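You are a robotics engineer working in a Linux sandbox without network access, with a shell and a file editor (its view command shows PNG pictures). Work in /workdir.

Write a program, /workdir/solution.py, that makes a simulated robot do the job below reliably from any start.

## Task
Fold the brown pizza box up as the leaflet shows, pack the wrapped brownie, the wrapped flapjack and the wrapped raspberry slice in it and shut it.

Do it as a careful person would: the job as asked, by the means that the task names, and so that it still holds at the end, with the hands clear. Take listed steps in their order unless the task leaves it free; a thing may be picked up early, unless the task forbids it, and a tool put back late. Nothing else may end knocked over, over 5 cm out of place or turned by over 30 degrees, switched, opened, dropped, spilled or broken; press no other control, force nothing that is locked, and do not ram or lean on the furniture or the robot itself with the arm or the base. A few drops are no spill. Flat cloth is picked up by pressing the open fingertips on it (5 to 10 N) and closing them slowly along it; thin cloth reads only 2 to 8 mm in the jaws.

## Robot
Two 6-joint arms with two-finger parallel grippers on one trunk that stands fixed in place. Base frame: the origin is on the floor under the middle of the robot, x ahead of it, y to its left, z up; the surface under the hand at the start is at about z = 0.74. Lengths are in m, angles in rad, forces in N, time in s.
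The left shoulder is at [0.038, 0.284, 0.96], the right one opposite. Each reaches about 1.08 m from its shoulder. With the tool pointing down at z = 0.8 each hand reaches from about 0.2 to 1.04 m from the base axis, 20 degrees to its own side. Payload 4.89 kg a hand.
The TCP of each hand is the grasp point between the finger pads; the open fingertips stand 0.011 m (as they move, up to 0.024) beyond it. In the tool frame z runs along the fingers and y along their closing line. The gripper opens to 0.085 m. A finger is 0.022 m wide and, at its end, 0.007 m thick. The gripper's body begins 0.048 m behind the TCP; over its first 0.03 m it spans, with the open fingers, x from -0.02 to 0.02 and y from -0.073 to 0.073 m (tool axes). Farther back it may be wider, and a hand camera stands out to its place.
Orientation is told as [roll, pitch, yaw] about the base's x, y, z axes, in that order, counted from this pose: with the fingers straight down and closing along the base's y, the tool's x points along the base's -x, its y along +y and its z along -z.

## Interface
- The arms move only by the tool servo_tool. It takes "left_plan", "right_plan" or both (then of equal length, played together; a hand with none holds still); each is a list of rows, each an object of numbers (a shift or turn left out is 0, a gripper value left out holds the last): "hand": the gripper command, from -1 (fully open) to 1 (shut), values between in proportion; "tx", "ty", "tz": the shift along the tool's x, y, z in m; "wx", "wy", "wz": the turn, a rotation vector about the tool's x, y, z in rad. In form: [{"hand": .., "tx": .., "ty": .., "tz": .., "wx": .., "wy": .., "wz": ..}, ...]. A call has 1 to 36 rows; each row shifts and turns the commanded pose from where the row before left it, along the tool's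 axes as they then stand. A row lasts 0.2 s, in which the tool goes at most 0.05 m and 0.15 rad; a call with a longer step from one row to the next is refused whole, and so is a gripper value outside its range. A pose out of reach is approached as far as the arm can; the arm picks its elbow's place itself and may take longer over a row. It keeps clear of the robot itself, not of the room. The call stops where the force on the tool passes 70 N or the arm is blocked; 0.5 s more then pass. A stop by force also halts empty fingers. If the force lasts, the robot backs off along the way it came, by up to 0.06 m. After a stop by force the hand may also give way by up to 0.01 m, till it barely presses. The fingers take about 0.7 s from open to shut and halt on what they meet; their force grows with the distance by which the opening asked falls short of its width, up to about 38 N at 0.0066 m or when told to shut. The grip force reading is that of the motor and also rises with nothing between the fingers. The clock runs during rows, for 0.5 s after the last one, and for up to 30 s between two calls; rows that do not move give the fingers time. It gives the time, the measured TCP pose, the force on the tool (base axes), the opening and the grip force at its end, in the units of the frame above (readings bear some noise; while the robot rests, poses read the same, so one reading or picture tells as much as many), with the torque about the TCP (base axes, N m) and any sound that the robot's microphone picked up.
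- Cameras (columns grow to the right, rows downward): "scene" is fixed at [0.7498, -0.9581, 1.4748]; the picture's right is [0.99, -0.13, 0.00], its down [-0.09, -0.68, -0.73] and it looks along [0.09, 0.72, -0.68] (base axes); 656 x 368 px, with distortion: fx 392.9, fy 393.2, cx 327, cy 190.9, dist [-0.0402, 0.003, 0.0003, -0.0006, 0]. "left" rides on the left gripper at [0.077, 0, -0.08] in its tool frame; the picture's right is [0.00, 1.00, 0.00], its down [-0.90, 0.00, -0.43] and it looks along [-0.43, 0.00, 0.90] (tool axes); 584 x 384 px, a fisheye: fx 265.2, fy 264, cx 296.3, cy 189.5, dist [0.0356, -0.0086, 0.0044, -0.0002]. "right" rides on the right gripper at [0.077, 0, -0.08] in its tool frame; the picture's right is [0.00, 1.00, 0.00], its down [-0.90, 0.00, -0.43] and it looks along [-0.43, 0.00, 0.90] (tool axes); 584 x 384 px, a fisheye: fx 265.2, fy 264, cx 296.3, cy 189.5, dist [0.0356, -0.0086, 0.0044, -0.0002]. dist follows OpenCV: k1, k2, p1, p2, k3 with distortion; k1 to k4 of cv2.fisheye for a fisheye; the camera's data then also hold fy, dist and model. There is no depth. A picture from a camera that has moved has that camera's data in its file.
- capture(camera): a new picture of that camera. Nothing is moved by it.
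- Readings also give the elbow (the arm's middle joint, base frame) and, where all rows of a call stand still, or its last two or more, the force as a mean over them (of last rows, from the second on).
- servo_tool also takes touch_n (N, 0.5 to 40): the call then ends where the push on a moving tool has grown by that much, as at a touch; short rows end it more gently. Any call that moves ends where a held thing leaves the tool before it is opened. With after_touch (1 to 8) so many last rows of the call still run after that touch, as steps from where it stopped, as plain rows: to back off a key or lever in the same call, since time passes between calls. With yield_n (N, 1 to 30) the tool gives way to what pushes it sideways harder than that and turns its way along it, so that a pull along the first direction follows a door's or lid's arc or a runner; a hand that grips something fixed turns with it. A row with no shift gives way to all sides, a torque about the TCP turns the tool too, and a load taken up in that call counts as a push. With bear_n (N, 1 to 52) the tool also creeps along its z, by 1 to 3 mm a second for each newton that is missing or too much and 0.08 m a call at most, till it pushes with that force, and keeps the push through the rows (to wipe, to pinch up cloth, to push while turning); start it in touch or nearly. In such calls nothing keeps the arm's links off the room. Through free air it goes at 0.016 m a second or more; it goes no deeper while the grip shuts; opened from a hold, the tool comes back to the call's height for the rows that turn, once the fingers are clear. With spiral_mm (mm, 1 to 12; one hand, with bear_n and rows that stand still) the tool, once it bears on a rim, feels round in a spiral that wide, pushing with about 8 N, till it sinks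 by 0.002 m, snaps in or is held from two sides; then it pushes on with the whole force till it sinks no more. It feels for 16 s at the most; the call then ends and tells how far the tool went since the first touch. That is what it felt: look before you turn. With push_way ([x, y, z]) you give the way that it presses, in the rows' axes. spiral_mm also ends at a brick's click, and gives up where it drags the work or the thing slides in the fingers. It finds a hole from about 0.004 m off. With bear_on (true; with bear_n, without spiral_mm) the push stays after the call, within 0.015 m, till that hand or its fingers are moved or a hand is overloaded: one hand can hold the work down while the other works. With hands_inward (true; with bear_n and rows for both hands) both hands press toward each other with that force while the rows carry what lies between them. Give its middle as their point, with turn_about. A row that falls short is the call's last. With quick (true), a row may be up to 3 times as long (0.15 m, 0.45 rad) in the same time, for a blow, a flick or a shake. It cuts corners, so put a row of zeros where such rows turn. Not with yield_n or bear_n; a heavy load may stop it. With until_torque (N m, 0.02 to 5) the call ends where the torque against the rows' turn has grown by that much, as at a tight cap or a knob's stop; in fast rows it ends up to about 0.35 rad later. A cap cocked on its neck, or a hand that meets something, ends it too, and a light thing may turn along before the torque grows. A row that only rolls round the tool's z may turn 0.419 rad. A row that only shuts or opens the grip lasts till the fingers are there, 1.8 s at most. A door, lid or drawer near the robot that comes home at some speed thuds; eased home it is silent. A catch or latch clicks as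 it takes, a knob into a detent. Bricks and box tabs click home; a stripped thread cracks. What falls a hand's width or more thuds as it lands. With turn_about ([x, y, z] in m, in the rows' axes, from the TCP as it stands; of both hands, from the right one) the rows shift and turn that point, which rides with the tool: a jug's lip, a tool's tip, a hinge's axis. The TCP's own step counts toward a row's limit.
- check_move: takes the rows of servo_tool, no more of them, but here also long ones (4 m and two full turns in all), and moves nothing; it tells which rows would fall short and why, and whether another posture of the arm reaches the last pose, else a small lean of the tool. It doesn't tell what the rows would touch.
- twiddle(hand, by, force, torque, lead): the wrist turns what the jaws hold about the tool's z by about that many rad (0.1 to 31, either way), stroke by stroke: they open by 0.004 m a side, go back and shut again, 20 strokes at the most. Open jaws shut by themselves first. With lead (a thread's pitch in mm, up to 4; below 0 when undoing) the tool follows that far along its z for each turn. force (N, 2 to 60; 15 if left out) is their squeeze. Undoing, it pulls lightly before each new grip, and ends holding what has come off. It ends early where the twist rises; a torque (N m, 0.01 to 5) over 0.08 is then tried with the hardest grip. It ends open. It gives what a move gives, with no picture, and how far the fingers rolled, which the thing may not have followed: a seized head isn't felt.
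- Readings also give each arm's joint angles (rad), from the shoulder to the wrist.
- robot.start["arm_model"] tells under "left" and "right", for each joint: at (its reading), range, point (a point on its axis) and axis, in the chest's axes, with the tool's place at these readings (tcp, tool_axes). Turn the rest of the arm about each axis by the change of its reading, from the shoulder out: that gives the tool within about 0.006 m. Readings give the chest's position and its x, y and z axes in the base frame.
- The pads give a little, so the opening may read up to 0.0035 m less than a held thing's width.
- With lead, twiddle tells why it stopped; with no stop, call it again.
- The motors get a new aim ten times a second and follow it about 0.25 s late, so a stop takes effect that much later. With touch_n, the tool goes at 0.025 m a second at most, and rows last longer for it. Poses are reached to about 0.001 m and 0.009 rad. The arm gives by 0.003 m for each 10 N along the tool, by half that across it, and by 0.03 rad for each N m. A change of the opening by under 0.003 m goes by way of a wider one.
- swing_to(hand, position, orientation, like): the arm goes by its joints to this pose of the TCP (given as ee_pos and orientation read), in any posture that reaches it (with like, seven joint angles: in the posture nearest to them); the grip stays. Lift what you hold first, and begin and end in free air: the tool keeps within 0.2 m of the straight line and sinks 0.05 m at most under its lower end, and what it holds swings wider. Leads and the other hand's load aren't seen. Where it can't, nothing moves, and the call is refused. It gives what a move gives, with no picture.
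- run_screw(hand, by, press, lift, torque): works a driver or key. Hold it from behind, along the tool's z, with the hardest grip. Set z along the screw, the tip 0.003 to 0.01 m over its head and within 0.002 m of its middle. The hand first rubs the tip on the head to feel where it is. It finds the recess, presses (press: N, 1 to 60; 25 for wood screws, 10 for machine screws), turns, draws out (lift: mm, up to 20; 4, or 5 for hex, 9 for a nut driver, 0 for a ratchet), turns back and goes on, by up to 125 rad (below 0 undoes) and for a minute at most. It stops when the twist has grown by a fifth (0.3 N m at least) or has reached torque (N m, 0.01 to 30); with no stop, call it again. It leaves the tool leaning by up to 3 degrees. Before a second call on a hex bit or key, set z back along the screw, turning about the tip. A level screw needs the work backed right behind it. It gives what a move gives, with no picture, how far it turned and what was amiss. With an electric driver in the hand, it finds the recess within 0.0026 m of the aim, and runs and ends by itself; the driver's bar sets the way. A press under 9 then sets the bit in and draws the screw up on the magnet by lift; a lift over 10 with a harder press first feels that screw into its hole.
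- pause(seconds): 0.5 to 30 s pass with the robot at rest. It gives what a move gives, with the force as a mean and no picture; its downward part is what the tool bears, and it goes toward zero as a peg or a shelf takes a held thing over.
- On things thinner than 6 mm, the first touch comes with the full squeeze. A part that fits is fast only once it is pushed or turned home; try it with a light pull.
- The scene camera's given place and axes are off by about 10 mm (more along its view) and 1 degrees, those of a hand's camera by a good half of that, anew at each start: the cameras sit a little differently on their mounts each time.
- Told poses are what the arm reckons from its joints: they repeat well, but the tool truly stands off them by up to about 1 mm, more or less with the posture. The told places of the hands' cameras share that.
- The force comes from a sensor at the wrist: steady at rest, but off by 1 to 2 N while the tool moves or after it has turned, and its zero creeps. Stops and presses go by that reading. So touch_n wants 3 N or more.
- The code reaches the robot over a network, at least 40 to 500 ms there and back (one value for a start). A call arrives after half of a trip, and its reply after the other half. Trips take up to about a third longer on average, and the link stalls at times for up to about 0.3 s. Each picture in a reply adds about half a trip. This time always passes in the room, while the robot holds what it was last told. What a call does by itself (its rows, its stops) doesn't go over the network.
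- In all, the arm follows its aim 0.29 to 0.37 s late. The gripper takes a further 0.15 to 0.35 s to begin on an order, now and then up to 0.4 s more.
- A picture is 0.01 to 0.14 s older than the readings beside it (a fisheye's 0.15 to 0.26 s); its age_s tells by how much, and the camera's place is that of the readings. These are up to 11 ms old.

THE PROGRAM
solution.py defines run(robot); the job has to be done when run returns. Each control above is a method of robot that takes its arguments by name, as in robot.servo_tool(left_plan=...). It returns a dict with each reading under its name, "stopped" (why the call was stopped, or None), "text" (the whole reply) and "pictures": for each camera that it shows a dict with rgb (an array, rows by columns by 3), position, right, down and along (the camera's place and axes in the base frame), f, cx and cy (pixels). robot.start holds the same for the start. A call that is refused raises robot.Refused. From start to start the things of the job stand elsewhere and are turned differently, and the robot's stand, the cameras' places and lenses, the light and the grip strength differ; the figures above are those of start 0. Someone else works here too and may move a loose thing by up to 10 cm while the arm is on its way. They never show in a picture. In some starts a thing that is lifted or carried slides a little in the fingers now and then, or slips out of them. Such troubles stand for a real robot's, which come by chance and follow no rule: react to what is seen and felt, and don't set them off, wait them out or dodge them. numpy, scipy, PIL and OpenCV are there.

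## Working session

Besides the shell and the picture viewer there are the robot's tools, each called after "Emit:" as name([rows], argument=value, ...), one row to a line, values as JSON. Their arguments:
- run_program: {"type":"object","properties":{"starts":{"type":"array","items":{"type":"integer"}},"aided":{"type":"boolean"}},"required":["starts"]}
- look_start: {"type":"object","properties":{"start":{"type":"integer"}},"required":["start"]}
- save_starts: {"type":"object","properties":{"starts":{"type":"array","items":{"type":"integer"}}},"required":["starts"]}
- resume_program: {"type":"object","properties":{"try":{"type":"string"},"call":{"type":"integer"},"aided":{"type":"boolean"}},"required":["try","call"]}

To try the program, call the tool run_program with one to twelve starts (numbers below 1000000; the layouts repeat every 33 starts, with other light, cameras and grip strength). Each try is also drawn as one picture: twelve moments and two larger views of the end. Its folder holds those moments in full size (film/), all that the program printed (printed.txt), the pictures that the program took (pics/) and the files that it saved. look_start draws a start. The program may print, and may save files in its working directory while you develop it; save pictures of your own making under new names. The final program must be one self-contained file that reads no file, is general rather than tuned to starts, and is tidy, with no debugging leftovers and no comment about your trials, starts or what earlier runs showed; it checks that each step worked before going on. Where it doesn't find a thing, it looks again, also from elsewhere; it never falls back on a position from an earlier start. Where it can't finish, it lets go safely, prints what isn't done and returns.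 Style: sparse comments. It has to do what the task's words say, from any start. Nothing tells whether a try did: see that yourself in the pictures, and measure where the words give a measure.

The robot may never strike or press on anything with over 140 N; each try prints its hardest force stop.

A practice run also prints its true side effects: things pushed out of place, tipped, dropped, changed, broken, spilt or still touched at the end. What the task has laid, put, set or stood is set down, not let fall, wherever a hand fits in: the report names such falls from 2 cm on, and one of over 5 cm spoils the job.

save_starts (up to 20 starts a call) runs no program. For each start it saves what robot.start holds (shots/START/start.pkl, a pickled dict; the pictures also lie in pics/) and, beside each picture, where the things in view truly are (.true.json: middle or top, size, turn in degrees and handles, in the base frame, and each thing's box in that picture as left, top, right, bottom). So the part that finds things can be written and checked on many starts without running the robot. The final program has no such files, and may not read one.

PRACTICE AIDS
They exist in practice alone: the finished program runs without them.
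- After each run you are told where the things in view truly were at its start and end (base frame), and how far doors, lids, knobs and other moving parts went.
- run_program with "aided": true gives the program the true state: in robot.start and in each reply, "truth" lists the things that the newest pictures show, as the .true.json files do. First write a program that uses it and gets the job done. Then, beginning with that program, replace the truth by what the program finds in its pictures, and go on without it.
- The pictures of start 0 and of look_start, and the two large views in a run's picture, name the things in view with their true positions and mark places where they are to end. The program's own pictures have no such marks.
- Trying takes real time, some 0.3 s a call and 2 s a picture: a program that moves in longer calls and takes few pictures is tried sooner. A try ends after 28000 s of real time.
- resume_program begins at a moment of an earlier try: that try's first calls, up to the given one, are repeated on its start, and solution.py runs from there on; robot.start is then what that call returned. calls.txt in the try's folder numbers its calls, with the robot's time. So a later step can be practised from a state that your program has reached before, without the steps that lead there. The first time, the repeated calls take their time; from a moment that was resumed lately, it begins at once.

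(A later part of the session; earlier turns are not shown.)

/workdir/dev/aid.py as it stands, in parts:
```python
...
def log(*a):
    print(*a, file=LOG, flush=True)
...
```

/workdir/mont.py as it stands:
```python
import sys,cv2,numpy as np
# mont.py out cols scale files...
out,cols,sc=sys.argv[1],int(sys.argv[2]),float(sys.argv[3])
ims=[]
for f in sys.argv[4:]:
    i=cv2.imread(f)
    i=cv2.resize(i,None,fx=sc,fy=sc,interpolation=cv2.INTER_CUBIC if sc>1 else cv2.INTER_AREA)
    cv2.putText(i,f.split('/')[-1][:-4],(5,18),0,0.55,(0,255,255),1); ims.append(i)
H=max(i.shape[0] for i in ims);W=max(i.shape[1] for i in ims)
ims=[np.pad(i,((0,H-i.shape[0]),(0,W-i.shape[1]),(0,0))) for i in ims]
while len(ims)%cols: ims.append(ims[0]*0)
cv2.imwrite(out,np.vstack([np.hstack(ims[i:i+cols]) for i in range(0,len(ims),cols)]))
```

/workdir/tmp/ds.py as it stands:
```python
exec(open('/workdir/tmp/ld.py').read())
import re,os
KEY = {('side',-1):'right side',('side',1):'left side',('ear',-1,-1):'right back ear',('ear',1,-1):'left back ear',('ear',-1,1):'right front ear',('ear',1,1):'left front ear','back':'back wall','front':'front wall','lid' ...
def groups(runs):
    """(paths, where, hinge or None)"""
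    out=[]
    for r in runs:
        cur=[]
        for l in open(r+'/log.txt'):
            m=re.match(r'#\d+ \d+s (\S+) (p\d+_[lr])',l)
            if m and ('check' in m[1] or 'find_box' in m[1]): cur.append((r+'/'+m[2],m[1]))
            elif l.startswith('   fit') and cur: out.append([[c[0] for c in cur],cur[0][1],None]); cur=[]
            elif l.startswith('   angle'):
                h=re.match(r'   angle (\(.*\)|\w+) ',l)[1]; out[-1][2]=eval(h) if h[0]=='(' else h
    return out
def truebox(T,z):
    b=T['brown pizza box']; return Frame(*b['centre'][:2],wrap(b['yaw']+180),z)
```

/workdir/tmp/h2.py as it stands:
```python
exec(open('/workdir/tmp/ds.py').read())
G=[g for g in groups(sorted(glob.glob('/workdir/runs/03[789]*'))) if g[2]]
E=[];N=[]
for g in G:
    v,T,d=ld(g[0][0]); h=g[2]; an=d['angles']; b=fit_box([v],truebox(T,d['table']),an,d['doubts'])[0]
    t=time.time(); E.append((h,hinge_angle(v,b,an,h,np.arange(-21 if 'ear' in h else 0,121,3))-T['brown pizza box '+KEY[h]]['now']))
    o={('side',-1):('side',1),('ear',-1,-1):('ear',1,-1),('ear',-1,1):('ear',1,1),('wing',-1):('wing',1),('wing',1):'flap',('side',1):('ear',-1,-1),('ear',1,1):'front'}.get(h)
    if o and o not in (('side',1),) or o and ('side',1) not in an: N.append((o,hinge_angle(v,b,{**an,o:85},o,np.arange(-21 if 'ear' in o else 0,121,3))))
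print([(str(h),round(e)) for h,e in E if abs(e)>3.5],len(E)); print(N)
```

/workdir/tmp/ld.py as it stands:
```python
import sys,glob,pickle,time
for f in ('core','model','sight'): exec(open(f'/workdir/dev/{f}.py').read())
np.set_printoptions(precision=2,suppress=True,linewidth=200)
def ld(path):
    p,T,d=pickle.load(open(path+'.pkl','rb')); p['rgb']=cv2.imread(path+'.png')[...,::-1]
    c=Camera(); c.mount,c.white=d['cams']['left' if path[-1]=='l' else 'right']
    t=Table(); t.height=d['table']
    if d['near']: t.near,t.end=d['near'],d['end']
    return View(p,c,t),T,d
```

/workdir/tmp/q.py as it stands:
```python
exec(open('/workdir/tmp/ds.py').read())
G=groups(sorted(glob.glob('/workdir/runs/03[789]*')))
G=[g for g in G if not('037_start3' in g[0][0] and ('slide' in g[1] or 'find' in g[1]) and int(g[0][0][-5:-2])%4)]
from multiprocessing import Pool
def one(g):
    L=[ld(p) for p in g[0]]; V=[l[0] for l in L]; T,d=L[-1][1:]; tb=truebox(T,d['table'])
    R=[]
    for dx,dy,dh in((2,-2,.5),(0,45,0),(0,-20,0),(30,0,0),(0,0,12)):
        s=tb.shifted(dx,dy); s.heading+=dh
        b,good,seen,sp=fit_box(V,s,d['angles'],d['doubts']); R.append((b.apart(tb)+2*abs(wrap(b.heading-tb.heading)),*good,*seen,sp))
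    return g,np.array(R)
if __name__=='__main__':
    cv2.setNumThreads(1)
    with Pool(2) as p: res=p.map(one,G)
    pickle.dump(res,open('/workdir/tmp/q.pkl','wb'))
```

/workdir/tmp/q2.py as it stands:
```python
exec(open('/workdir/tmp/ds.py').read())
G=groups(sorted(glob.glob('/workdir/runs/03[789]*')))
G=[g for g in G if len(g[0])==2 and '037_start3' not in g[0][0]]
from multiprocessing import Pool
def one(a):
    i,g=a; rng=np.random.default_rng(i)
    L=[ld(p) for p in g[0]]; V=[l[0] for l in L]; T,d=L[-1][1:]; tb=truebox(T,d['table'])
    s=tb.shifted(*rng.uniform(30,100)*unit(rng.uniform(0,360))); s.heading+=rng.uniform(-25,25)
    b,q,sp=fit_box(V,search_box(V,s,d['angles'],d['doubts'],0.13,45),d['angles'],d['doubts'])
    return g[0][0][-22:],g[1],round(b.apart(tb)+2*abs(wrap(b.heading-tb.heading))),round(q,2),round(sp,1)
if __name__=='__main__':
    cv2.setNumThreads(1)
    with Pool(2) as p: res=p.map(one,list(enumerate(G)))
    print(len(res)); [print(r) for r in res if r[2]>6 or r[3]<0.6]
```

Emit:
run_program(starts=[12,8,6,32,14,7], aided=true)

```text
start 12: the program ran to its end; ended at 1037 s after 499 calls; force stops 0; side effects: none; picture: runs/040_start12/film.png
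truly, at the start (base frame, m): brown pizza box middle [0.768, -0.138, 0.741], turned -169.0 degrees; wrapped brownie middle [0.732, 0.164, 0.751], turned 65.0 degrees; brown pizza box inside top [0.768, -0.14, 0.743], turned -169.0 degrees; wrapped flapjack middle [0.879, 0.103, 0.751], turned 99.0 degrees; wrapped raspberry slice middle [1.03, 0.038, 0.751], turned -81.0 degrees; brown pizza box right lid wing middle [0.707, -0.396, 0.741], turned to 0.0 degrees (shut 90.0, open 0.0); brown pizza box right back ear middle [0.676, -0.279, 0.741], turned to 0.0 degrees (shut 90.0, open 0.0); brown pizza box lid middle [0.812, -0.373, 0.741], turned to 0.0 degrees (shut 90.0, open 0.0); brown pizza box back wall middle [0.791, -0.258, 0.741], turned to -0.0 degrees (shut 90.0, open 0.0); brown pizza box lid flap middle [0.833, -0.484, 0.741], turned to 0.0 degrees (shut 90.0, open 0.0); brown pizza box inner wall middle [0.735, 0.038, 0.741], turned to 0.0 degrees (shut 90.0, open 0.0); brown pizza box right side middle [0.653, -0.16, 0.741], turned to 0.0 degrees (shut 90.0, open 0.0); brown pizza box wall top middle [0.74, 0.011, 0.741], turned to -0.0 degrees (shut 90.0, open 0.0); brown pizza box left lid wing middle [0.918, -0.357, 0.741], turned to 0.0 degrees (shut 90.0, open 0.0); brown pizza box right front ear middle [0.631, -0.039, 0.741], turned to -0.0 degrees (shut 90.0, open 0.0); brown pizza box front wall middle [0.746, -0.018, 0.741], turned to -0.0 degrees (shut 90.0, open 0.0)
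truly, at the end (base frame, m): brown pizza box wall top middle [0.744, 0.092, 0.793], turned to 89.0 degrees (shut 90.0, open 0.0); brown pizza box back wall middle [0.742, -0.099, 0.767], turned to 87.6 degrees (shut 90.0, open 0.0); brown pizza box front wall middle [0.744, 0.095, 0.767], turned to 89.4 degrees (shut 90.0, open 0.0); brown pizza box lid flap middle [0.744, 0.084, 0.774], turned to 88.0 degrees (shut 90.0, open 0.0)
truly, parts that move: brown pizza box right lid wing turns from 90 (shut) to 0 (open) degrees: 0 at the start, 0 to 155.5 on the way, 87.8 at the end; brown pizza box right back ear turns from 90 (shut) to 0 (open) degrees: 0 at the start, -21.2 to 155 on the way, 90.4 at the end; brown pizza box lid turns from 90 (shut) to 0 (open) degrees: 0 at the start, -2.5 to 91.6 on the way, 91.6 at the end; brown pizza box back wall turns from 90 (shut) to 0 (open) degrees: -0 at the start, -0.9 to 90.5 on the way, 87.6 at the end; brown pizza box lid flap turns from 90 (shut) to 0 (open) degrees: 0 at the start, 0 to 112.8 on the way, 88 at the end; brown pizza box inner wall turns from 90 (shut) to 0 (open) degrees: 0 at the start, 0 to 124.3 on the way, 90.2 at the end; brown pizza box right side turns from 90 (shut) to 0 (open) degrees: 0 at the start, -0.1 to 143.7 on the way, 89.2 at the end; brown pizza box wall top turns from 90 (shut) to 0 (open) degrees: -0 at the start, -0 to 90.9 on the way, 89 at the end
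The box is folded, packed and shut.

start 8: the program ran to its end; ended at 311 s after 199 calls; force stops 0; side effects: none; picture: runs/040_start8/film.png
truly, at the start (base frame, m): brown pizza box middle [0.788, -0.231, 0.741], turned 5.0 degrees; wrapped brownie middle [0.686, 0.27, 0.751], turned -85.0 degrees; brown pizza box inside top [0.788, -0.229, 0.743], turned 5.0 degrees; wrapped flapjack middle [0.935, 0.048, 0.751], turned 71.0 degrees; wrapped raspberry slice middle [0.903, 0.209, 0.751], turned 96.0 degrees; brown pizza box left side middle [0.672, -0.241, 0.741], turned to 0.0 degrees (shut 90.0, open 0.0); brown pizza box left back ear middle [0.661, -0.12, 0.741], turned to 0.0 degrees (shut 90.0, open 0.0); brown pizza box left front ear middle [0.683, -0.363, 0.741], turned to -0.0 degrees (shut 90.0, open 0.0); brown pizza box back wall middle [0.777, -0.109, 0.741], turned to -0.0 degrees (shut 90.0, open 0.0); brown pizza box front wall middle [0.8, -0.352, 0.741], turned to -0.0 degrees (shut 90.0, open 0.0); brown pizza box wall top middle [0.802, -0.381, 0.741], turned to -0.0 degrees (shut 90.0, open 0.0); brown pizza box left lid wing middle [0.659, 0.001, 0.741], turned to 0.0 degrees (shut 90.0, open 0.0); brown pizza box inner wall middle [0.805, -0.409, 0.741], turned to 0.0 degrees (shut 90.0, open 0.0); brown pizza box lid flap middle [0.756, 0.12, 0.741], turned to 0.0 degrees (shut 90.0, open 0.0); brown pizza box right side middle [0.905, -0.22, 0.741], turned to 0.0 degrees (shut 90.0, open 0.0); brown pizza box lid middle [0.766, 0.008, 0.741], turned to 0.0 degrees (shut 90.0, open 0.0)
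truly, at the end (base frame, m): brown pizza box middle [0.691, -0.25, 0.741], turned 25.0 degrees; wrapped brownie middle [0.686, 0.27, 0.751], turned -85.0 degrees; brown pizza box inside top [0.69, -0.249, 0.743], turned 25.0 degrees; wrapped flapjack middle [0.668, 0.4, 0.751], turned 0.0 degrees; wrapped raspberry slice middle [0.903, 0.209, 0.751], turned 96.0 degrees; brown pizza box left side middle [0.585, -0.3, 0.742], turned to 0.4 degrees (shut 90.0, open 0.0); brown pizza box left front ear middle [0.637, -0.411, 0.742], turned to 0.0 degrees (shut 90.0, open 0.0); brown pizza box left back ear middle [0.533, -0.19, 0.742], turned to 0.3 degrees (shut 90.0, open 0.0); brown pizza box front wall middle [0.743, -0.361, 0.742], turned to 0.2 degrees (shut 90.0, open 0.0); brown pizza box wall top middle [0.755, -0.387, 0.742], turned to 0.0 degrees (shut 90.0, open 0.0); brown pizza box back wall middle [0.639, -0.14, 0.741], turned to -0.0 degrees (shut 90.0, open 0.0); brown pizza box inner wall middle [0.767, -0.413, 0.742], turned to 0.0 degrees (shut 90.0, open 0.0); brown pizza box left lid wing middle [0.491, -0.076, 0.742], turned to 0.0 degrees (shut 90.0, open 0.0); brown pizza box lid flap middle [0.541, 0.068, 0.742], turned to 0.0 degrees (shut 90.0, open 0.0); brown pizza box right side middle [0.797, -0.201, 0.742], turned to 0.5 degrees (shut 90.0, open 0.0); brown pizza box lid middle [0.589, -0.034, 0.741], turned to 0.0 degrees (shut 90.0, open 0.0)
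truly, parts that move: brown pizza box left side turns from 90 (shut) to 0 (open) degrees: 0 at the start, 0 to 0.4 on the way, 0.4 at the end; brown pizza box left back ear turns from 90 (shut) to 0 (open) degrees: 0 at the start, 0 to 0.4 on the way, 0.3 at the end; brown pizza box left front ear turns from 90 (shut) to 0 (open) degrees: -0 at the start, -0 to -0 on the way, 0 at the end; brown pizza box back wall turns from 90 (shut) to 0 (open) degrees: -0 at the start, -0 to 0.1 on the way, -0 at the end; brown pizza box front wall turns from 90 (shut) to 0 (open) degrees: -0 at the start, -0 to 0.4 on the way, 0.2 at the end; brown pizza box wall top turns from 90 (shut) to 0 (open) degrees: -0 at the start, -0 to -0 on the way, 0 at the end; brown pizza box left lid wing turns from 90 (shut) to 0 (open) degrees: 0 at the start, 0 to 0 on the way, 0 at the end; brown pizza box inner wall turns from 90 (shut) to 0 (open) degrees: 0 at the start, 0 to 0 on the way, 0 at the end
Could not fold the sides up yet: the box has moved.
Could not fold the sides up yet: the box was not found.
Could not fold the sides up yet: the box was not found.
Could not fold the sides up yet: the box was not found.
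Could not fold the sides up yet: the box was not found.
Not done: fold the sides up, turn the ears in, fold the front wall up, lock the inner wall, fold the wings up, fold the flap up, pack the brownie, pack the flapjack, pack the raspberry slice, raise the lid, bend the lid over, shut the lid.

start 6: the program ran to its end; ended at 911 s after 487 calls; force stops 0; side effects: none; picture: runs/040_start6/film.png
truly, at the start (base frame, m): brown pizza box middle [0.825, -0.28, 0.741], turned 171.0 degrees; wrapped brownie middle [0.784, -0.042, 0.751], turned 179.0 degrees; brown pizza box inside top [0.824, -0.282, 0.743], turned 171.0 degrees; wrapped flapjack middle [0.844, 0.071, 0.751], turned 33.0 degrees; wrapped raspberry slice middle [0.963, 0.148, 0.751], turned -115.0 degrees; brown pizza box right side middle [0.709, -0.261, 0.741], turned to 0.0 degrees (shut 90.0, open 0.0); brown pizza box right back ear middle [0.69, -0.381, 0.741], turned to 0.0 degrees (shut 90.0, open 0.0); brown pizza box right front ear middle [0.729, -0.14, 0.741], turned to -0.0 degrees (shut 90.0, open 0.0); brown pizza box right lid wing middle [0.68, -0.502, 0.741], turned to 0.0 degrees (shut 90.0, open 0.0); brown pizza box back wall middle [0.805, -0.401, 0.741], turned to -0.0 degrees (shut 90.0, open 0.0); brown pizza box front wall middle [0.845, -0.159, 0.741], turned to -0.0 degrees (shut 90.0, open 0.0); brown pizza box wall top middle [0.849, -0.131, 0.741], turned to -0.0 degrees (shut 90.0, open 0.0); brown pizza box inner wall middle [0.854, -0.103, 0.741], turned to 0.0 degrees (shut 90.0, open 0.0); brown pizza box lid middle [0.786, -0.516, 0.741], turned to 0.0 degrees (shut 90.0, open 0.0)
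truly, at the end (base frame, m): brown pizza box middle [0.758, -0.004, 0.741], turned -178.0 degrees; brown pizza box wall top middle [0.755, 0.089, 0.793], turned to 86.5 degrees (shut 90.0, open 0.0); brown pizza box back wall middle [0.761, -0.101, 0.767], turned to 89.4 degrees (shut 90.0, open 0.0); brown pizza box front wall middle [0.755, 0.092, 0.767], turned to 89.4 degrees (shut 90.0, open 0.0)
truly, parts that move: brown pizza box right side turns from 90 (shut) to 0 (open) degrees: 0 at the start, 0 to 143.9 on the way, 89.2 at the end; brown pizza box right back ear turns from 90 (shut) to 0 (open) degrees: 0 at the start, -21.7 to 158.2 on the way, 90.7 at the end; brown pizza box right front ear turns from 90 (shut) to 0 (open) degrees: -0 at the start, -21.7 to 154.1 on the way, 89.6 at the end; brown pizza box right lid wing turns from 90 (shut) to 0 (open) degrees: 0 at the start, -0.9 to 156.4 on the way, 89 at the end; brown pizza box back wall turns from 90 (shut) to 0 (open) degrees: -0 at the start, -0.6 to 90.5 on the way, 89.4 at the end; brown pizza box front wall turns from 90 (shut) to 0 (open) degrees: -0 at the start, -0.1 to 90.5 on the way, 89.4 at the end; brown pizza box wall top turns from 90 (shut) to 0 (open) degrees: -0 at the start, -0 to 88.8 on the way, 86.5 at the end; brown pizza box inner wall turns from 90 (shut) to 0 (open) degrees: 0 at the start, 0 to 129.4 on the way, 92.7 at the end
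The box is folded, packed and shut.

start 32: the program ran to its end; ended at 906 s after 502 calls; force stops 0; side effects: none; picture: runs/040_start32/film.png
truly, at the start (base frame, m): brown pizza box middle [0.782, -0.096, 0.741], turned 169.0 degrees; wrapped brownie middle [0.668, 0.177, 0.751], turned -85.0 degrees; brown pizza box inside top [0.782, -0.098, 0.743], turned 169.0 degrees; wrapped flapjack middle [0.859, 0.249, 0.751], turned -76.0 degrees; wrapped raspberry slice middle [1.019, -0.006, 0.751], turned 142.0 degrees; brown pizza box right back ear middle [0.644, -0.193, 0.741], turned to 0.0 degrees (shut 90.0, open 0.0); brown pizza box right side middle [0.668, -0.073, 0.741], turned to 0.0 degrees (shut 90.0, open 0.0); brown pizza box right lid wing middle [0.63, -0.313, 0.741], turned to 0.0 degrees (shut 90.0, open 0.0); brown pizza box back wall middle [0.759, -0.216, 0.741], turned to -0.0 degrees (shut 90.0, open 0.0); brown pizza box right front ear middle [0.692, 0.047, 0.741], turned to -0.0 degrees (shut 90.0, open 0.0); brown pizza box lid middle [0.736, -0.331, 0.741], turned to 0.0 degrees (shut 90.0, open 0.0); brown pizza box inner wall middle [0.818, 0.08, 0.741], turned to 0.0 degrees (shut 90.0, open 0.0); brown pizza box front wall middle [0.806, 0.024, 0.741], turned to -0.0 degrees (shut 90.0, open 0.0); brown pizza box lid flap middle [0.714, -0.441, 0.741], turned to 0.0 degrees (shut 90.0, open 0.0)
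truly, at the end (base frame, m): brown pizza box middle [0.743, -0.005, 0.741], turned -179.0 degrees; brown pizza box wall top middle [0.742, 0.088, 0.793], turned to 88.0 degrees (shut 90.0, open 0.0); brown pizza box back wall middle [0.744, -0.102, 0.767], turned to 89.5 degrees (shut 90.0, open 0.0); brown pizza box front wall middle [0.741, 0.092, 0.767], turned to 89.4 degrees (shut 90.0, open 0.0); brown pizza box inner wall middle [0.742, 0.084, 0.768], turned to 91.2 degrees (shut 90.0, open 0.0); brown pizza box lid flap middle [0.742, 0.081, 0.772], turned to 89.6 degrees (shut 90.0, open 0.0)
truly, parts that move: brown pizza box right back ear turns from 90 (shut) to 0 (open) degrees: 0 at the start, -16.8 to 153.8 on the way, 89.6 at the end; brown pizza box right side turns from 90 (shut) to 0 (open) degrees: 0 at the start, 0 to 142.1 on the way, 89.2 at the end; brown pizza box right lid wing turns from 90 (shut) to 0 (open) degrees: 0 at the start, 0 to 155.3 on the way, 88.5 at the end; brown pizza box back wall turns from 90 (shut) to 0 (open) degrees: -0 at the start, -1.3 to 90.5 on the way, 89.5 at the end; brown pizza box right front ear turns from 90 (shut) to 0 (open) degrees: -0 at the start, -16.8 to 154 on the way, 89.6 at the end; brown pizza box lid turns from 90 (shut) to 0 (open) degrees: 0 at the start, -2.4 to 90.4 on the way, 90.4 at the end; brown pizza box inner wall turns from 90 (shut) to 0 (open) degrees: 0 at the start, 0 to 126.2 on the way, 91.2 at the end; brown pizza box front wall turns from 90 (shut) to 0 (open) degrees: -0 at the start, -0.1 to 90.5 on the way, 89.4 at the end
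The box is folded, packed and shut.

start 14: the program ran to its end; ended at 1111 s after 791 calls; force stops 0; side effects: none; picture: runs/040_start14/film.png
truly, at the start (base frame, m): brown pizza box middle [0.792, -0.228, 0.741], turned 147.0 degrees; wrapped brownie middle [0.733, 0.141, 0.751], turned 159.0 degrees; brown pizza box inside top [0.791, -0.23, 0.743], turned 147.0 degrees; wrapped flapjack middle [0.821, 0.261, 0.751], turned 65.0 degrees; wrapped raspberry slice middle [0.964, 0.092, 0.751], turned 73.0 degrees; brown pizza box right back ear middle [0.627, -0.266, 0.741], turned to 0.0 degrees (shut 90.0, open 0.0); brown pizza box back wall middle [0.725, -0.331, 0.741], turned to -0.0 degrees (shut 90.0, open 0.0); brown pizza box right lid wing middle [0.569, -0.373, 0.741], turned to 0.0 degrees (shut 90.0, open 0.0); brown pizza box lid middle [0.661, -0.429, 0.741], turned to 0.0 degrees (shut 90.0, open 0.0); brown pizza box right side middle [0.694, -0.164, 0.741], turned to 0.0 degrees (shut 90.0, open 0.0); brown pizza box left back ear middle [0.823, -0.394, 0.741], turned to 0.0 degrees (shut 90.0, open 0.0); brown pizza box left lid wing middle [0.749, -0.49, 0.741], turned to 0.0 degrees (shut 90.0, open 0.0); brown pizza box lid flap middle [0.599, -0.523, 0.741], turned to 0.0 degrees (shut 90.0, open 0.0); brown pizza box left side middle [0.89, -0.292, 0.741], turned to 0.0 degrees (shut 90.0, open 0.0); brown pizza box right front ear middle [0.761, -0.062, 0.741], turned to -0.0 degrees (shut 90.0, open 0.0); brown pizza box front wall middle [0.859, -0.126, 0.741], turned to -0.0 degrees (shut 90.0, open 0.0)
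truly, at the end (base frame, m): brown pizza box middle [0.738, -0.066, 0.741], turned 173.0 degrees; wrapped brownie middle [0.678, 0.31, 0.751], turned 90.0 degrees; brown pizza box inside top [0.738, -0.068, 0.743], turned 173.0 degrees; wrapped flapjack middle [0.821, 0.261, 0.751], turned 65.0 degrees; wrapped raspberry slice middle [0.964, 0.092, 0.751], turned 73.0 degrees; brown pizza box right lid wing middle [0.602, -0.294, 0.742], turned to -0.0 degrees (shut 90.0, open 0.0); brown pizza box lid flap middle [0.695, -0.416, 0.741], turned to 0.0 degrees (shut 90.0, open 0.0); brown pizza box right back ear middle [0.607, -0.173, 0.742], turned to 1.0 degrees (shut 90.0, open 0.0); brown pizza box lid middle [0.708, -0.304, 0.742], turned to -0.0 degrees (shut 90.0, open 0.0); brown pizza box back wall middle [0.723, -0.188, 0.742], turned to 0.0 degrees (shut 90.0, open 0.0); brown pizza box left lid wing middle [0.814, -0.321, 0.742], turned to 0.0 degrees (shut 90.0, open 0.0); brown pizza box right front ear middle [0.637, 0.069, 0.742], turned to -0.0 degrees (shut 90.0, open 0.0); brown pizza box right side middle [0.621, -0.052, 0.742], turned to 0.6 degrees (shut 90.0, open 0.0)
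truly, parts that move: brown pizza box right back ear turns from 90 (shut) to 0 (open) degrees: 0 at the start, 0 to 1.3 on the way, 1 at the end; brown pizza box back wall turns from 90 (shut) to 0 (open) degrees: -0 at the start, -0 to 0.1 on the way, 0 at the end; brown pizza box right lid wing turns from 90 (shut) to 0 (open) degrees: 0 at the start, 0 to 0 on the way, -0 at the end; brown pizza box lid turns from 90 (shut) to 0 (open) degrees: 0 at the start, -0.1 to 0 on the way, -0 at the end; brown pizza box right side turns from 90 (shut) to 0 (open) degrees: 0 at the start, 0 to 0.7 on the way, 0.6 at the end; brown pizza box left back ear turns from 90 (shut) to 0 (open) degrees: 0 at the start, 0 to 0.3 on the way, 0.2 at the end; brown pizza box left lid wing turns from 90 (shut) to 0 (open) degrees: 0 at the start, 0 to 0 on the way, 0 at the end; brown pizza box lid flap turns from 90 (shut) to 0 (open) degrees: 0 at the start, 0 to 0 on the way, 0 at the end
Could not fold the sides up yet: the box could not be moved into place.
Could not fold the sides up yet: the box could not be moved into place.
Could not fold the sides up yet: the box could not be moved into place.
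Could not fold the sides up yet: the box could not be moved into place.
Could not fold the sides up yet: the box could not be moved into place.
Not done: fold the sides up, turn the ears in, fold the front wall up, lock the inner wall, fold the wings up, fold the flap up, pack the brownie, pack the flapjack, pack the raspberry slice, raise the lid, bend the lid over, shut the lid.

start 7: the program ran to its end; ended at 1343 s after 715 calls; force stops 0; side effects: none; picture: runs/040_start7/film.png
truly, at the start (base frame, m): brown pizza box middle [0.747, -0.31, 0.741], turned 172.0 degrees; wrapped brownie middle [0.772, 0.006, 0.751], turned -27.0 degrees; brown pizza box inside top [0.747, -0.311, 0.743], turned 172.0 degrees; wrapped flapjack middle [0.992, 0.015, 0.751], turned 4.0 degrees; wrapped raspberry slice middle [0.726, 0.156, 0.751], turned 39.0 degrees; brown pizza box right back ear middle [0.614, -0.413, 0.741], turned to 0.0 degrees (shut 90.0, open 0.0); brown pizza box right side middle [0.631, -0.293, 0.741], turned to 0.0 degrees (shut 90.0, open 0.0); brown pizza box back wall middle [0.73, -0.431, 0.741], turned to -0.0 degrees (shut 90.0, open 0.0); brown pizza box right lid wing middle [0.606, -0.534, 0.741], turned to 0.0 degrees (shut 90.0, open 0.0); brown pizza box lid middle [0.713, -0.546, 0.741], turned to 0.0 degrees (shut 90.0, open 0.0); brown pizza box right front ear middle [0.649, -0.171, 0.741], turned to -0.0 degrees (shut 90.0, open 0.0); brown pizza box front wall middle [0.765, -0.189, 0.741], turned to -0.0 degrees (shut 90.0, open 0.0); brown pizza box left back ear middle [0.845, -0.447, 0.741], turned to 0.0 degrees (shut 90.0, open 0.0); brown pizza box wall top middle [0.769, -0.16, 0.741],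 turned to -0.0 degrees (shut 90.0, open 0.0); brown pizza box left side middle [0.863, -0.326, 0.741], turned to 0.0 degrees (shut 90.0, open 0.0); brown pizza box lid flap middle [0.696, -0.658, 0.741], turned to 0.0 degrees (shut 90.0, open 0.0)
truly, at the end (base frame, m): brown pizza box middle [0.743, -0.009, 0.741], turned -180.0 degrees; brown pizza box right back ear middle [0.681, -0.102, 0.767], turned to 89.4 degrees (shut 90.0, open 0.0); brown pizza box wall top middle [0.743, 0.085, 0.793], turned to 87.0 degrees (shut 90.0, open 0.0); brown pizza box back wall middle [0.744, -0.106, 0.767], turned to 87.6 degrees (shut 90.0, open 0.0); brown pizza box front wall middle [0.743, 0.088, 0.767], turned to 89.4 degrees (shut 90.0, open 0.0); brown pizza box inner wall middle [0.743, 0.081, 0.768], turned to 92.2 degrees (shut 90.0, open 0.0)
truly, parts that move: brown pizza box right back ear turns from 90 (shut) to 0 (open) degrees: 0 at the start, -18.2 to 153.1 on the way, 89.4 at the end; brown pizza box right side turns from 90 (shut) to 0 (open) degrees: 0 at the start, 0 to 142.7 on the way, 89.4 at the end; brown pizza box back wall turns from 90 (shut) to 0 (open) degrees: -0 at the start, -1 to 90.5 on the way, 87.6 at the end; brown pizza box right lid wing turns from 90 (shut) to 0 (open) degrees: 0 at the start, 0 to 155.2 on the way, 88.6 at the end; brown pizza box lid turns from 90 (shut) to 0 (open) degrees: 0 at the start, -2.5 to 93.4 on the way, 93.3 at the end; brown pizza box right front ear turns from 90 (shut) to 0 (open) degrees: -0 at the start, -18.2 to 155.2 on the way, 89.6 at the end; brown pizza box front wall turns from 90 (shut) to 0 (open) degrees: -0 at the start, -0.1 to 90.5 on the way, 89.4 at the end; brown pizza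 box left back ear turns from 90 (shut) to 0 (open) degrees: 0 at the start, -14.6 to 154.8 on the way, 89.4 at the end
Could not shut the lid yet: the box is not in sight.
Could not shut the lid yet: the box is not in sight.
Could not shut the lid yet: the box is not in sight.
Could not shut the lid yet: the box is not in sight.
The box is folded, packed and shut.
```

```bash
cd /workdir; grep -E "slide.(bear|lower)|^!!|   fit" runs/040_start14/log.txt | head -42 | cut -c1-170; echo; grep -A60 "slide.travel" runs/040_start8/log.txt | grep -vE "overlook|settle" | head -48| cut -c1-190
```

```text
   fit n2 (793.6,-227.4)-33.1 q0.94 s4.42 err [1.6 0.6] -0.1
   fit n8 (792.1,-227.8)-33.0 q0.97 s0.09 err [0.1 0.2] -0.0
   fit n1 (792.1,-228.1)-33.0 q0.91 s0.18 err [ 0.1 -0.1] 0.0
   fit n1 (792.0,-227.4)-33.1 q0.94 s0.14 err [-0.   0.6] -0.1
   fit n2 (792.1,-227.9)-33.0 q0.96 s0.20 err [0.1 0.1] -0.0
#58 99s arrange.slide.lower R(-0.3,-29.8,2.1) F(-0,0,0) w85 stop 15 (right hand): the force on the tool changed by as much as was asked
#59 106s arrange.slide.bear R(-125.0,89.3,-1.7) F(4,-5,17) w88 box=(756,-66,741)-12/t0 RS=1 RBE=1
   fit n2 (740.1,-63.7)-2.0 q0.14 s0.63 err [-15.9   2.3] 10.0
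   fit n2 (755.9,-64.8)-12.2 q0.97 s0.14 err [-0.1  1.2] -0.2
   fit n2 (756.1,-64.8)-12.3 q0.91 s0.16 err [0.1 1.2] -0.3
#75 129s arrange.slide.lower R(0.4,-30.5,2.3) F(-1,-1,6) w85
#76 132s arrange.slide.bear R(-13.4,-35.0,0.3) F(6,-1,20) w88 box=(751,-65,741)-11/t0
   fit n2 (736.4,-66.7)-1.8 q0.13 s0.73 err [-13.6  -1.7] 9.2
   fit n2 (749.9,-63.9)-11.2 q0.97 s0.14 err [-0.1  1.1] -0.2
   fit n2 (750.2,-63.6)-11.2 q0.93 s0.15 err [0.2 1.4] -0.2
#93 154s arrange.slide.lower R(-0.4,-31.0,2.2) F(-1,-1,3) w85 box=(750,-65,741)-11/t0
#94 158s arrange.slide.bear R(-7.7,-34.7,-0.3) F(7,0,19) w88 box=(748,-65,741)-10/t0
   fit n2 (740.0,-63.7)-4.7 q0.19 s0.65 err [-7.   1.3] 5.3
   fit n2 (746.7,-64.4)-10.3 q0.97 s0.15 err [-0.3  0.6] -0.3
   fit n2 (746.8,-64.3)-10.3 q0.92 s0.16 err [-0.2  0.7] -0.3
#110 178s arrange.slide.lower R(-0.3,-30.4,2.2) F(-1,-0,1) w85 stop 15 (right hand): the force on the tool changed by as much as was asked
#111 182s arrange.slide.bear R(-5.6,-33.2,0.1) F(5,0,18) w88 box=(746,-65,741)-10/t0
   fit n2 (739.6,-63.5)-4.3 q0.18 s0.59 err [-5.4  1.5] 5.7
   fit n2 (745.4,-64.4)-9.9 q0.97 s0.14 err [0.4 0.6] 0.1
   fit n2 (745.4,-64.3)-9.9 q0.92 s0.15 err [0.4 0.7] 0.1
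#129 204s arrange.slide.lower R(0.1,-30.5,2.0) F(-2,-1,6) w85
#130 207s arrange.slide.bear R(-5.1,-33.1,0.1) F(4,0,18) w88
   fit n2 (740.5,-64.2)-4.9 q0.17 s0.61 err [-4.5  0.8] 5.1
   fit n2 (744.7,-64.7)-9.6 q0.97 s0.15 err [-0.3  0.3] 0.4
   fit n2 (745.0,-64.4)-9.7 q0.93 s0.15 err [0.  0.6] 0.3
#146 228s arrange.slide.lower R(0.5,-30.2,2.3) F(-1,0,4) w85
#147 231s arrange.slide.bear R(-4.3,-32.5,0.2) F(4,-0,18) w88 box=(745,-66,741)-10/t0
   fit n2 (740.2,-64.3)-5.2 q0.21 s0.50 err [-3.8  1.7] 4.8
   fit n2 (744.0,-64.8)-9.5 q0.97 s0.14 err [0.  1.2] 0.5
   fit n2 (744.2,-64.8)-9.5 q0.93 s0.17 err [0.2 1.2] 0.5
#163 252s arrange.slide.lower R(0.5,-30.2,2.1) F(-1,-0,6) w85
#164 255s arrange.slide.bear R(-3.1,-31.9,-0.1) F(3,0,20) w88 box=(744,-66,741)-9/t0
   fit n2 (741.5,-64.6)-6.7 q0.28 s0.61 err [-1.5  1.4] 2.3
   fit n2 (743.2,-65.0)-9.2 q0.97 s0.14 err [0.2 1. ] -0.2
   fit n2 (743.3,-64.8)-9.3 q0.92 s0.16 err [0.3 1.2] -0.3
#181 277s arrange.slide.lower R(-0.1,-30.7,2.2) F(-0,-0,1) w85 stop 15 (right hand): the force on the tool changed by as much as was asked
#182 280s arrange.slide.bear R(-4.1,-31.3,0.4) F(2,-1,18) w88

#63 115s arrange.slide.travel R(0.1,-31.0,70.7) F(1,1,-0) w85
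#64 116s arrange.slide.travel R(0.6,-30.1,69.4) F(1,-0,-1) w85
#66 117s slide.check.look p066_l
#67 117s slide.check.look p067_r
   fit n2 (761.9,-232.8)-162.4 q0.90 s0.12 err [ 1.9 -0.8] 0.6
!! Could not fold the sides up yet: the box has moved.
#69 120s let_go.rise.shift R(-32.6,-22.4,188.0) F(0,-0,0) w85
   fit n2 (761.2,-232.5)-162.4 q0.97 s0.12 err [ 1.2 -0.5] 0.6
   bar brow [683. 270.] 95 err [-2.6  0.4] 0.3
   bar rasp [897. 210.] 97 err [-5.8  1.2] 0.6
   bar flap [665. 398.] 1 err [-3.1 -1.9] 0.7
#80 134s arrange.go.travel L(-68.0,-411.4,278.6) F(-0,-1,-1) w85
#81 137s arrange.slide.travel R(-0.1,-30.3,70.4) F(-0,1,-1) w85
#83 138s slide.check.look p083_l
#84 138s slide.check.look p084_r
   fit n2 (761.7,-232.6)-162.4 q0.93 s0.13 err [ 1.7 -0.6] 0.6
#85 142s arrange.slide.lower R(0.6,-30.2,2.2) F(3,-1,6) w86 box=(760,-232,741)-163/t0
#86 146s arrange.slide.bear R(64.1,-50.9,-3.1) F(-7,2,20) w88 box=(699,-233,741)-164/t0
#87 147s slide.rise.shift R(66.6,-50.3,17.8) F(-0,1,-1) w85 box=(698,-233,741)-164/t0 stop 3 (right hand): the held thing left the tool;  one
#88 148s slide.rise.shift R(68.2,-52.0,98.0) F(1,0,0) w85
   fit n2 (698.9,-234.6)-163.8 q0.98 s0.13 err [ 0.9 -1.6] 0.2
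#97 159s arrange.go.travel L(-117.8,-397.6,278.7) F(0,-1,-0) w85
#98 162s arrange.slide.travel R(-1.1,-29.6,69.9) F(-0,-2,0) w85
#99 163s arrange.slide.travel R(-0.3,-30.2,69.8) F(1,-2,-0) w85
#101 164s slide.check.look p101_l
#102 164s slide.check.look p102_r
   fit n2 (699.5,-234.7)-163.8 q0.93 s0.18 err [ 1.5 -1.7] 0.2
#103 169s arrange.slide.lower R(-0.0,-30.3,2.4) F(0,-0,6) w86
#104 177s arrange.slide.bear R(28.8,0.5,-8.7) F(1,-4,16) w88 box=(683,-243,741)-157/t0
#105 182s arrange.slide.bear R(7.8,27.0,-13.4) F(6,0,22) w88 box=(691,-250,741)-155/t0
#106 184s slide.rise.shift R(8.5,29.0,90.4) F(-0,4,0) w85
   fit n2 (700.3,-271.3)2.8 q0.10 s0.80 err [  9.3 -21.3] 157.8
   fit n2 (607.6,-102.4)25.4 q0.34 s0.36 err [-83.4 147.6] -179.6
   fit n2 (701.2,-270.9)1.0 q0.08 s0.85 err [ 10.2 -20.9] 156.0
   fit n2 (616.5,-104.4)28.6 q0.36 s0.49 err [-74.5 145.6] -176.4
   fit n2 (699.5,-266.5)2.1 q0.07 s1.62 err [  8.5 -16.5] 157.1
   fit n2 (607.1,-101.7)25.4 q0.38 s0.35 err [-83.9 148.3] -179.6
!! Could not fold the sides up yet: the box was not found.
   fit n2 (700.2,-269.8)2.9 q0.09 s0.80 err [  9.2 -19.8] 157.9
   fit n2 (607.5,-102.5)25.4 q0.36 s0.35 err [-83.5 147.5] -179.6
   fit n2 (699.3,-270.3)2.0 q0.10 s0.81 err [  8.3 -20.3] 157.0
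   fit n2 (616.3,-104.4)28.6 q0.34 s0.58 err [-74.7 145.6] -176.4
   fit n2 (698.1,-267.0)2.3 q0.07 s0.89 err [  7.1 -17. ] 157.3
   fit n2 (606.8,-102.0)25.4 q0.38 s0.37 err [-84.2 148. ] -179.6
!! Could not fold the sides up yet: the box was not found.
   fit n2 (699.3,-272.8)3.6 q0.10 s0.83 err [  8.3 -22.8] 158.6
   fit n2 (607.5,-102.4)25.4 q0.35 s0.36 err [-83.5 147.6] -179.6
```

```bash
cd /workdir && grep -A400 "== step 18" runs/040_start7/log.txt | grep -E "^==|^!!|^   |check|LID=" | cut -c1-150 | head -60; for s in 12 6 32 3; do grep -A400 "== step 18" runs/0[34][09]_start$s/log.txt -h| grep -E "^   "| tail -2; done
```

```text
== step 18 shut the lid () call 464 real 906
#465 908s shut.travel R(-0.1,-210.7,74.9) F(1,-2,3) w85 brow=(740,41,754)1/t0 LID=33 BW=47
#466 910s shut R(-0.3,-163.3,91.2) F(1,-3,3) w85 LID=35 BW=58 LW=92
#467 911s shut R(-0.2,-126.2,92.9) F(1,-3,3) w85 LID=40 BW=72
#468 913s shut R(-0.7,-96.4,82.9) F(1,-3,4) w85 flap=(743,-11,754)1/t0 LID=47 BW=83
#469 915s shut R(-0.4,-84.6,75.1) F(1,-3,4) w85 BW=88 LID=50
#470 916s shut R(-0.9,-74.1,66.1) F(1,-4,4) w85 BW=90 LID=57
#471 917s shut.clamp R(-0.9,-64.7,60.1) F(1,-4,4) w85 LID=64
#476 924s shut.clamp R(-0.1,-63.0,57.9) F(1,-3,5) w85 LID=69
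#479 929s shut L(0.1,102.1,61.9) F(0,2,-3) w85 FLAP=82 LID=68
#481 931s shut.clamp R(-0.1,-61.9,57.5) F(1,-5,9) w86 FLAP=98 LID=71
#482 933s shut.clamp R(0.0,-60.8,54.1) F(2,-4,8) w86 rasp=(742,-67,754)-180/t0 FLAP=100 LID=76
#483 934s shut.clamp R(-0.1,-60.0,52.1) F(1,-6,8) w86 FLAP=98 BW=89 LID=79
#484 935s shut L(0.4,138.3,86.0) F(0,-0,-2) w85 flap=(743,-10,754)1/t0 rasp=(741,-67,754)-180/t0 BW=90 LID=80 FLAP=95 stop 2 (right hand): the held th
#485 937s shut.clamp R(-0.3,-58.0,48.7) F(0,-4,6) w86 LID=84 FLAP=94
#486 938s shut.clamp R(-0.2,-57.7,46.5) F(1,-4,6) w85 LID=89 FLAP=91
#487 939s shut.clamp R(-0.2,-57.7,45.5) F(0,-4,7) w85 brow=(740,42,754)1/t0 LID=90 FLAP=90
#488 950s shut.wait LID=91 FLAP=89
#494 961s shut.check.look p494_l
   fit n1 (744.2,-7.7)0.9 q0.50 s0.39 err [1.2 0.3] 0.9
   fit n1 (744.2,-7.7)0.9 q0.50 s0.39 err [1.2 0.3] 0.9
!! Could not shut the lid yet: the box is not in sight.
   fit n2 (740.2,-8.1)0.9 q0.94 s0.21 err [-2.8 -0.1] 0.9
#513 990s hold.check.look p513_l
#514 990s hold.check.look p514_r
   fit n2 (742.2,-8.4)0.8 q0.66 s0.31 err [-0.8 -0.4] 0.8
#518 1000s shut.travel R(-0.6,-211.0,75.1) F(1,-2,3) w85 rasp=(742,-67,754)-180/t0 FLAP=88 LID=92
#549 1054s shut.check.look p549_l
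   fit n1 (744.1,-8.2)0.9 q0.47 s0.37 err [ 1.1 -0.2] 0.9
   fit n1 (744.1,-8.2)0.9 q0.47 s0.37 err [ 1.1 -0.2] 0.9
!! Could not shut the lid yet: the box is not in sight.
   fit n2 (740.2,-8.7)0.8 q0.90 s0.22 err [-2.8 -0.7] 0.8
#568 1084s hold.check.look p568_l
#569 1084s hold.check.look p569_r
   fit n2 (742.2,-8.7)0.8 q0.73 s0.34 err [-0.8 -0.7] 0.8
#572 1090s steady.hold.bear L(1.0,94.2,54.5) F(-3,3,20) w86 FW=90 LID=93
#602 1146s shut.check.look p602_l
   fit n1 (744.5,-8.2)0.9 q0.48 s0.38 err [ 1.5 -0.2] 0.9
   fit n1 (744.5,-8.2)0.9 q0.48 s0.38 err [ 1.5 -0.2] 0.9
!! Could not shut the lid yet: the box is not in sight.
   fit n2 (740.3,-8.4)0.8 q0.93 s0.21 err [-2.7 -0.4] 0.8
#618 1173s hold.check.look p618_l
#619 1173s hold.check.look p619_r
   fit n2 (742.9,-8.5)0.7 q0.71 s0.31 err [-0.1 -0.5] 0.7
#654 1237s shut.check.look p654_l
   fit n1 (740.8,-8.4)1.0 q0.52 s0.41 err [-2.2 -0.4] 1.0
   fit n1 (740.8,-8.4)1.0 q0.52 s0.41 err [-2.2 -0.4] 1.0
!! Could not shut the lid yet: the box is not in sight.
   fit n2 (740.7,-8.9)0.7 q0.91 s0.21 err [-2.3 -0.9] 0.7
#673 1267s hold.check.look p673_l
#674 1267s hold.check.look p674_r
   fit n2 (742.2,-8.9)0.7 q0.70 s0.29 err [-0.8 -0.9] 0.7
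#708 1329s shut.check.look p708_l
   fit n1 (740.7,-9.2)0.7 q0.65 s0.39 err [-2.3 -0.2] 0.7
   angle lid 93.0 true 93.3
!! The box is folded, packed and shut.
   fit n1 (740.4,-1.1)-0.1 q0.74 s0.37 err [-2.6 -0.1] 0.9
   angle lid 90.0 true 91.6
   fit n1 (760.2,-4.6)1.3 q0.64 s0.42 err [ 2.2 -0.6] -0.7
   angle lid 90.0 true 90.5
   fit n1 (741.3,-4.6)1.7 q0.75 s0.40 err [-1.7  0.4] 0.7
   angle lid 90.0 true 90.4
   fit n1 (742.5,-4.7)1.2 q0.69 s0.34 err [-0.5 -0.7] -0.8
   angle lid 90.0 true 91.3
```

```bash
cd /workdir && cat > tmp/sl.py <<'E'
import re,glob,sys
for r in sorted(glob.glob('/workdir/runs/'+sys.argv[1])):
    box=None;out=[]
    for l in open(r+'/log.txt'):
        m=re.search(r'box=\((-?\d+),(-?\d+),\d+\)(-?\d+)',l); new=tuple(map(int,m.groups())) if m else box
        if 'slide.bear' in l or 'slide.drag' in l: out.append('  %s -> %s  %s'%(box,new,' '.join(l.split()[3:6])))
        box=new
    print(r[14:]); print('\n'.join(out[:6]))
E
python3 tmp/sl.py '0[34][0789]*'; grep -n "near" runs/040_start*/log.txt | cut -c1-110; python3 mont.py tmp/m.png 3 0.8 runs/040_start14/p0{72,73,9[01]}_?.png runs/040_start8/p10[12]_?.png
```

```text
030_start22

037_start22
  None -> (743, -82, 1)  R(-6.0,3.4,-1.5) F(2,-8,18) w88
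  (749, -82, 1) -> (740, -78, 1)  R(-8.3,-25.8,1.1) F(5,-4,18) w87
  (744, -77, 1) -> (740, -16, 2)  R(-5.4,42.3,-2.6) F(-0,-8,20) w88
  (740, -16, 2) -> (739, -6, 1)  R(-1.1,-17.0,0.9) F(0,-8,21) w87
037_start3
  None -> (741, -78, 6)  R(-45.9,30.8,-1.0) F(2,-7,19) w88
  (741, -78, 6) -> (738, -76, 5)  R(-4.0,-26.5,1.3) F(7,-3,20) w86
  (738, -76, 5) -> (738, -76, 5)  R(-1.1,-29.1,1.5) F(6,-1,19) w86
  (737, -76, 5) -> (737, -76, 5)  R(-0.8,-28.9,1.5) F(5,-1,19) w86
  (737, -76, 5) -> (737, -76, 5)  R(-0.3,-28.7,1.5) F(5,-1,19) w86
  (736, -76, 5) -> (737, -76, 5)  R(-0.3,-28.5,1.4) F(6,-1,20) w86
038_start22

039_start12
  None -> (741, -79, 4)  R(-27.7,43.8,-0.8) F(2,-8,19) w88
  (740, -79, 4) -> (735, -75, 2)  R(-8.2,-23.7,0.9) F(7,-3,21) w87
  (743, -77, 2) -> (741, -117, 1)  R(-6.4,-77.0,-0.5) F(-0,8,18) w88
  (740, -117, 1) -> (741, -76, -1)  R(-1.7,17.6,-0.3) F(1,-9,22) w88
039_start3
  None -> (736, -73, 3)  R(-52.0,37.6,-1.3) F(4,-5,18) w88
  (747, -74, 3) -> (737, -4, 1)  R(-8.5,49.9,-0.9) F(0,-9,22) w88
039_start6
  None -> (790, -82, -1)  R(-79.7,174.8,-3.2) F(-1,-9,22) w88
  (790, -82, -1) -> (773, -74, 0)  R(-18.8,-23.8,0.3) F(7,-3,19) w88
039_start8

040_start12
  None -> (742, -69, 3)  R(-25.6,53.1,-0.6) F(2,-7,17) w88
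  (742, -69, 3) -> (735, -66, 2)  R(-9.0,-24.6,0.9) F(7,-3,19) w87
  (747, -68, 3) -> (740, -2, 0)  R(-7.1,43.0,-1.0) F(-0,-9,23) w88
040_start14
  None -> (756, -66, -12)  R(-125.0,89.3,-1.7) F(4,-5,17) w88
  (756, -66, -12) -> (751, -65, -11)  R(-13.4,-35.0,0.3) F(6,-1,20) w88
  (750, -65, -11) -> (748, -65, -10)  R(-7.7,-34.7,-0.3) F(7,0,19) w88
  (747, -65, -10) -> (746, -65, -10)  R(-5.6,-33.2,0.1) F(5,0,18) w88
  (745, -65, -10) -> (745, -65, -10)  R(-5.1,-33.1,0.1) F(4,0,18) w88
  (745, -65, -10) -> (745, -66, -10)  R(-4.3,-32.5,0.2) F(4,-0,18) w88
040_start32
  None -> (744, -63, -4)  R(-47.5,-6.6,-1.3) F(7,-5,21) w88
  (743, -63, -4) -> (740, -64, -3)  R(-5.4,-33.6,0.6) F(7,2,17) w87
  (750, -66, -2) -> (739, -4, 1)  R(-14.8,41.3,-0.9) F(1,-8,18) w88
040_start6
  None -> (765, -69, 0)  R(-99.8,182.6,-2.5) F(3,-8,20) w88
  (777, -70, 1) -> (755, -4, 2)  R(-21.1,45.2,-1.2) F(2,-7,19) w88
040_start7
  None -> (751, -94, -1)  R(-42.9,223.0,-4.3) F(0,-8,20) w88
  (751, -94, -1) -> (751, -94, -1)  R(-42.8,223.2,-4.3) F(0,-7,20) w88
  (751, -94, -1) -> (740, -62, -1)  R(-16.5,2.1,-1.5) F(2,-7,16) w88
  (749, -67, 0) -> (739, -5, 1)  R(-12.3,42.8,-3.1) F(1,-7,16) w88
040_start8
  (760, -232, -163) -> (699, -233, -164)  R(64.1,-50.9,-3.1) F(-7,2,20) w88
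  (698, -233, -164) -> (683, -243, -157)  R(28.8,0.5,-8.7) F(1,-4,16) w88
  (683, -243, -157) -> (691, -250, -155)  R(7.8,27.0,-13.4) F(6,0,22) w88
runs/040_start12/log.txt:33:   table {'height': np.float64(0.7400001566496857), 'near': np.float64(0.626000000
runs/040_start14/log.txt:33:   table {'height': np.float64(0.7399), 'near': np.float64(0.6280000000000001), 'e
runs/040_start32/log.txt:34:   table {'height': np.float64(0.7403000602499589), 'near': np.float64(0.578000000
runs/040_start6/log.txt:33:   table {'height': np.float64(0.7400000963998714), 'near': np.float64(0.6760000000
runs/040_start7/log.txt:35:   table {'height': np.float64(0.7406000481999839), 'near': np.float64(0.5780000000
runs/040_start8/log.txt:31:   table {'height': np.float64(0.7402000963998715), 'near': np.float64(0.5780000000[ WARN:0@0.016] global loadsave.cpp:275 findDecoder imread_('runs/040_start14/p072_?.png'): can't open/read file: check file path/integrity
Traceback (most recent call last):
  File "/workdir/mont.py", line 7, in <module>
    i=cv2.resize(i,None,fx=sc,fy=sc,interpolation=cv2.INTER_CUBIC if sc>1 else cv2.INTER_AREA)
cv2.error: OpenCV(4.12.0) /io/opencv/modules/imgproc/src/resize.cpp:4208: error: (-215:Assertion failed) !ssize.empty() in function 'resize'
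```

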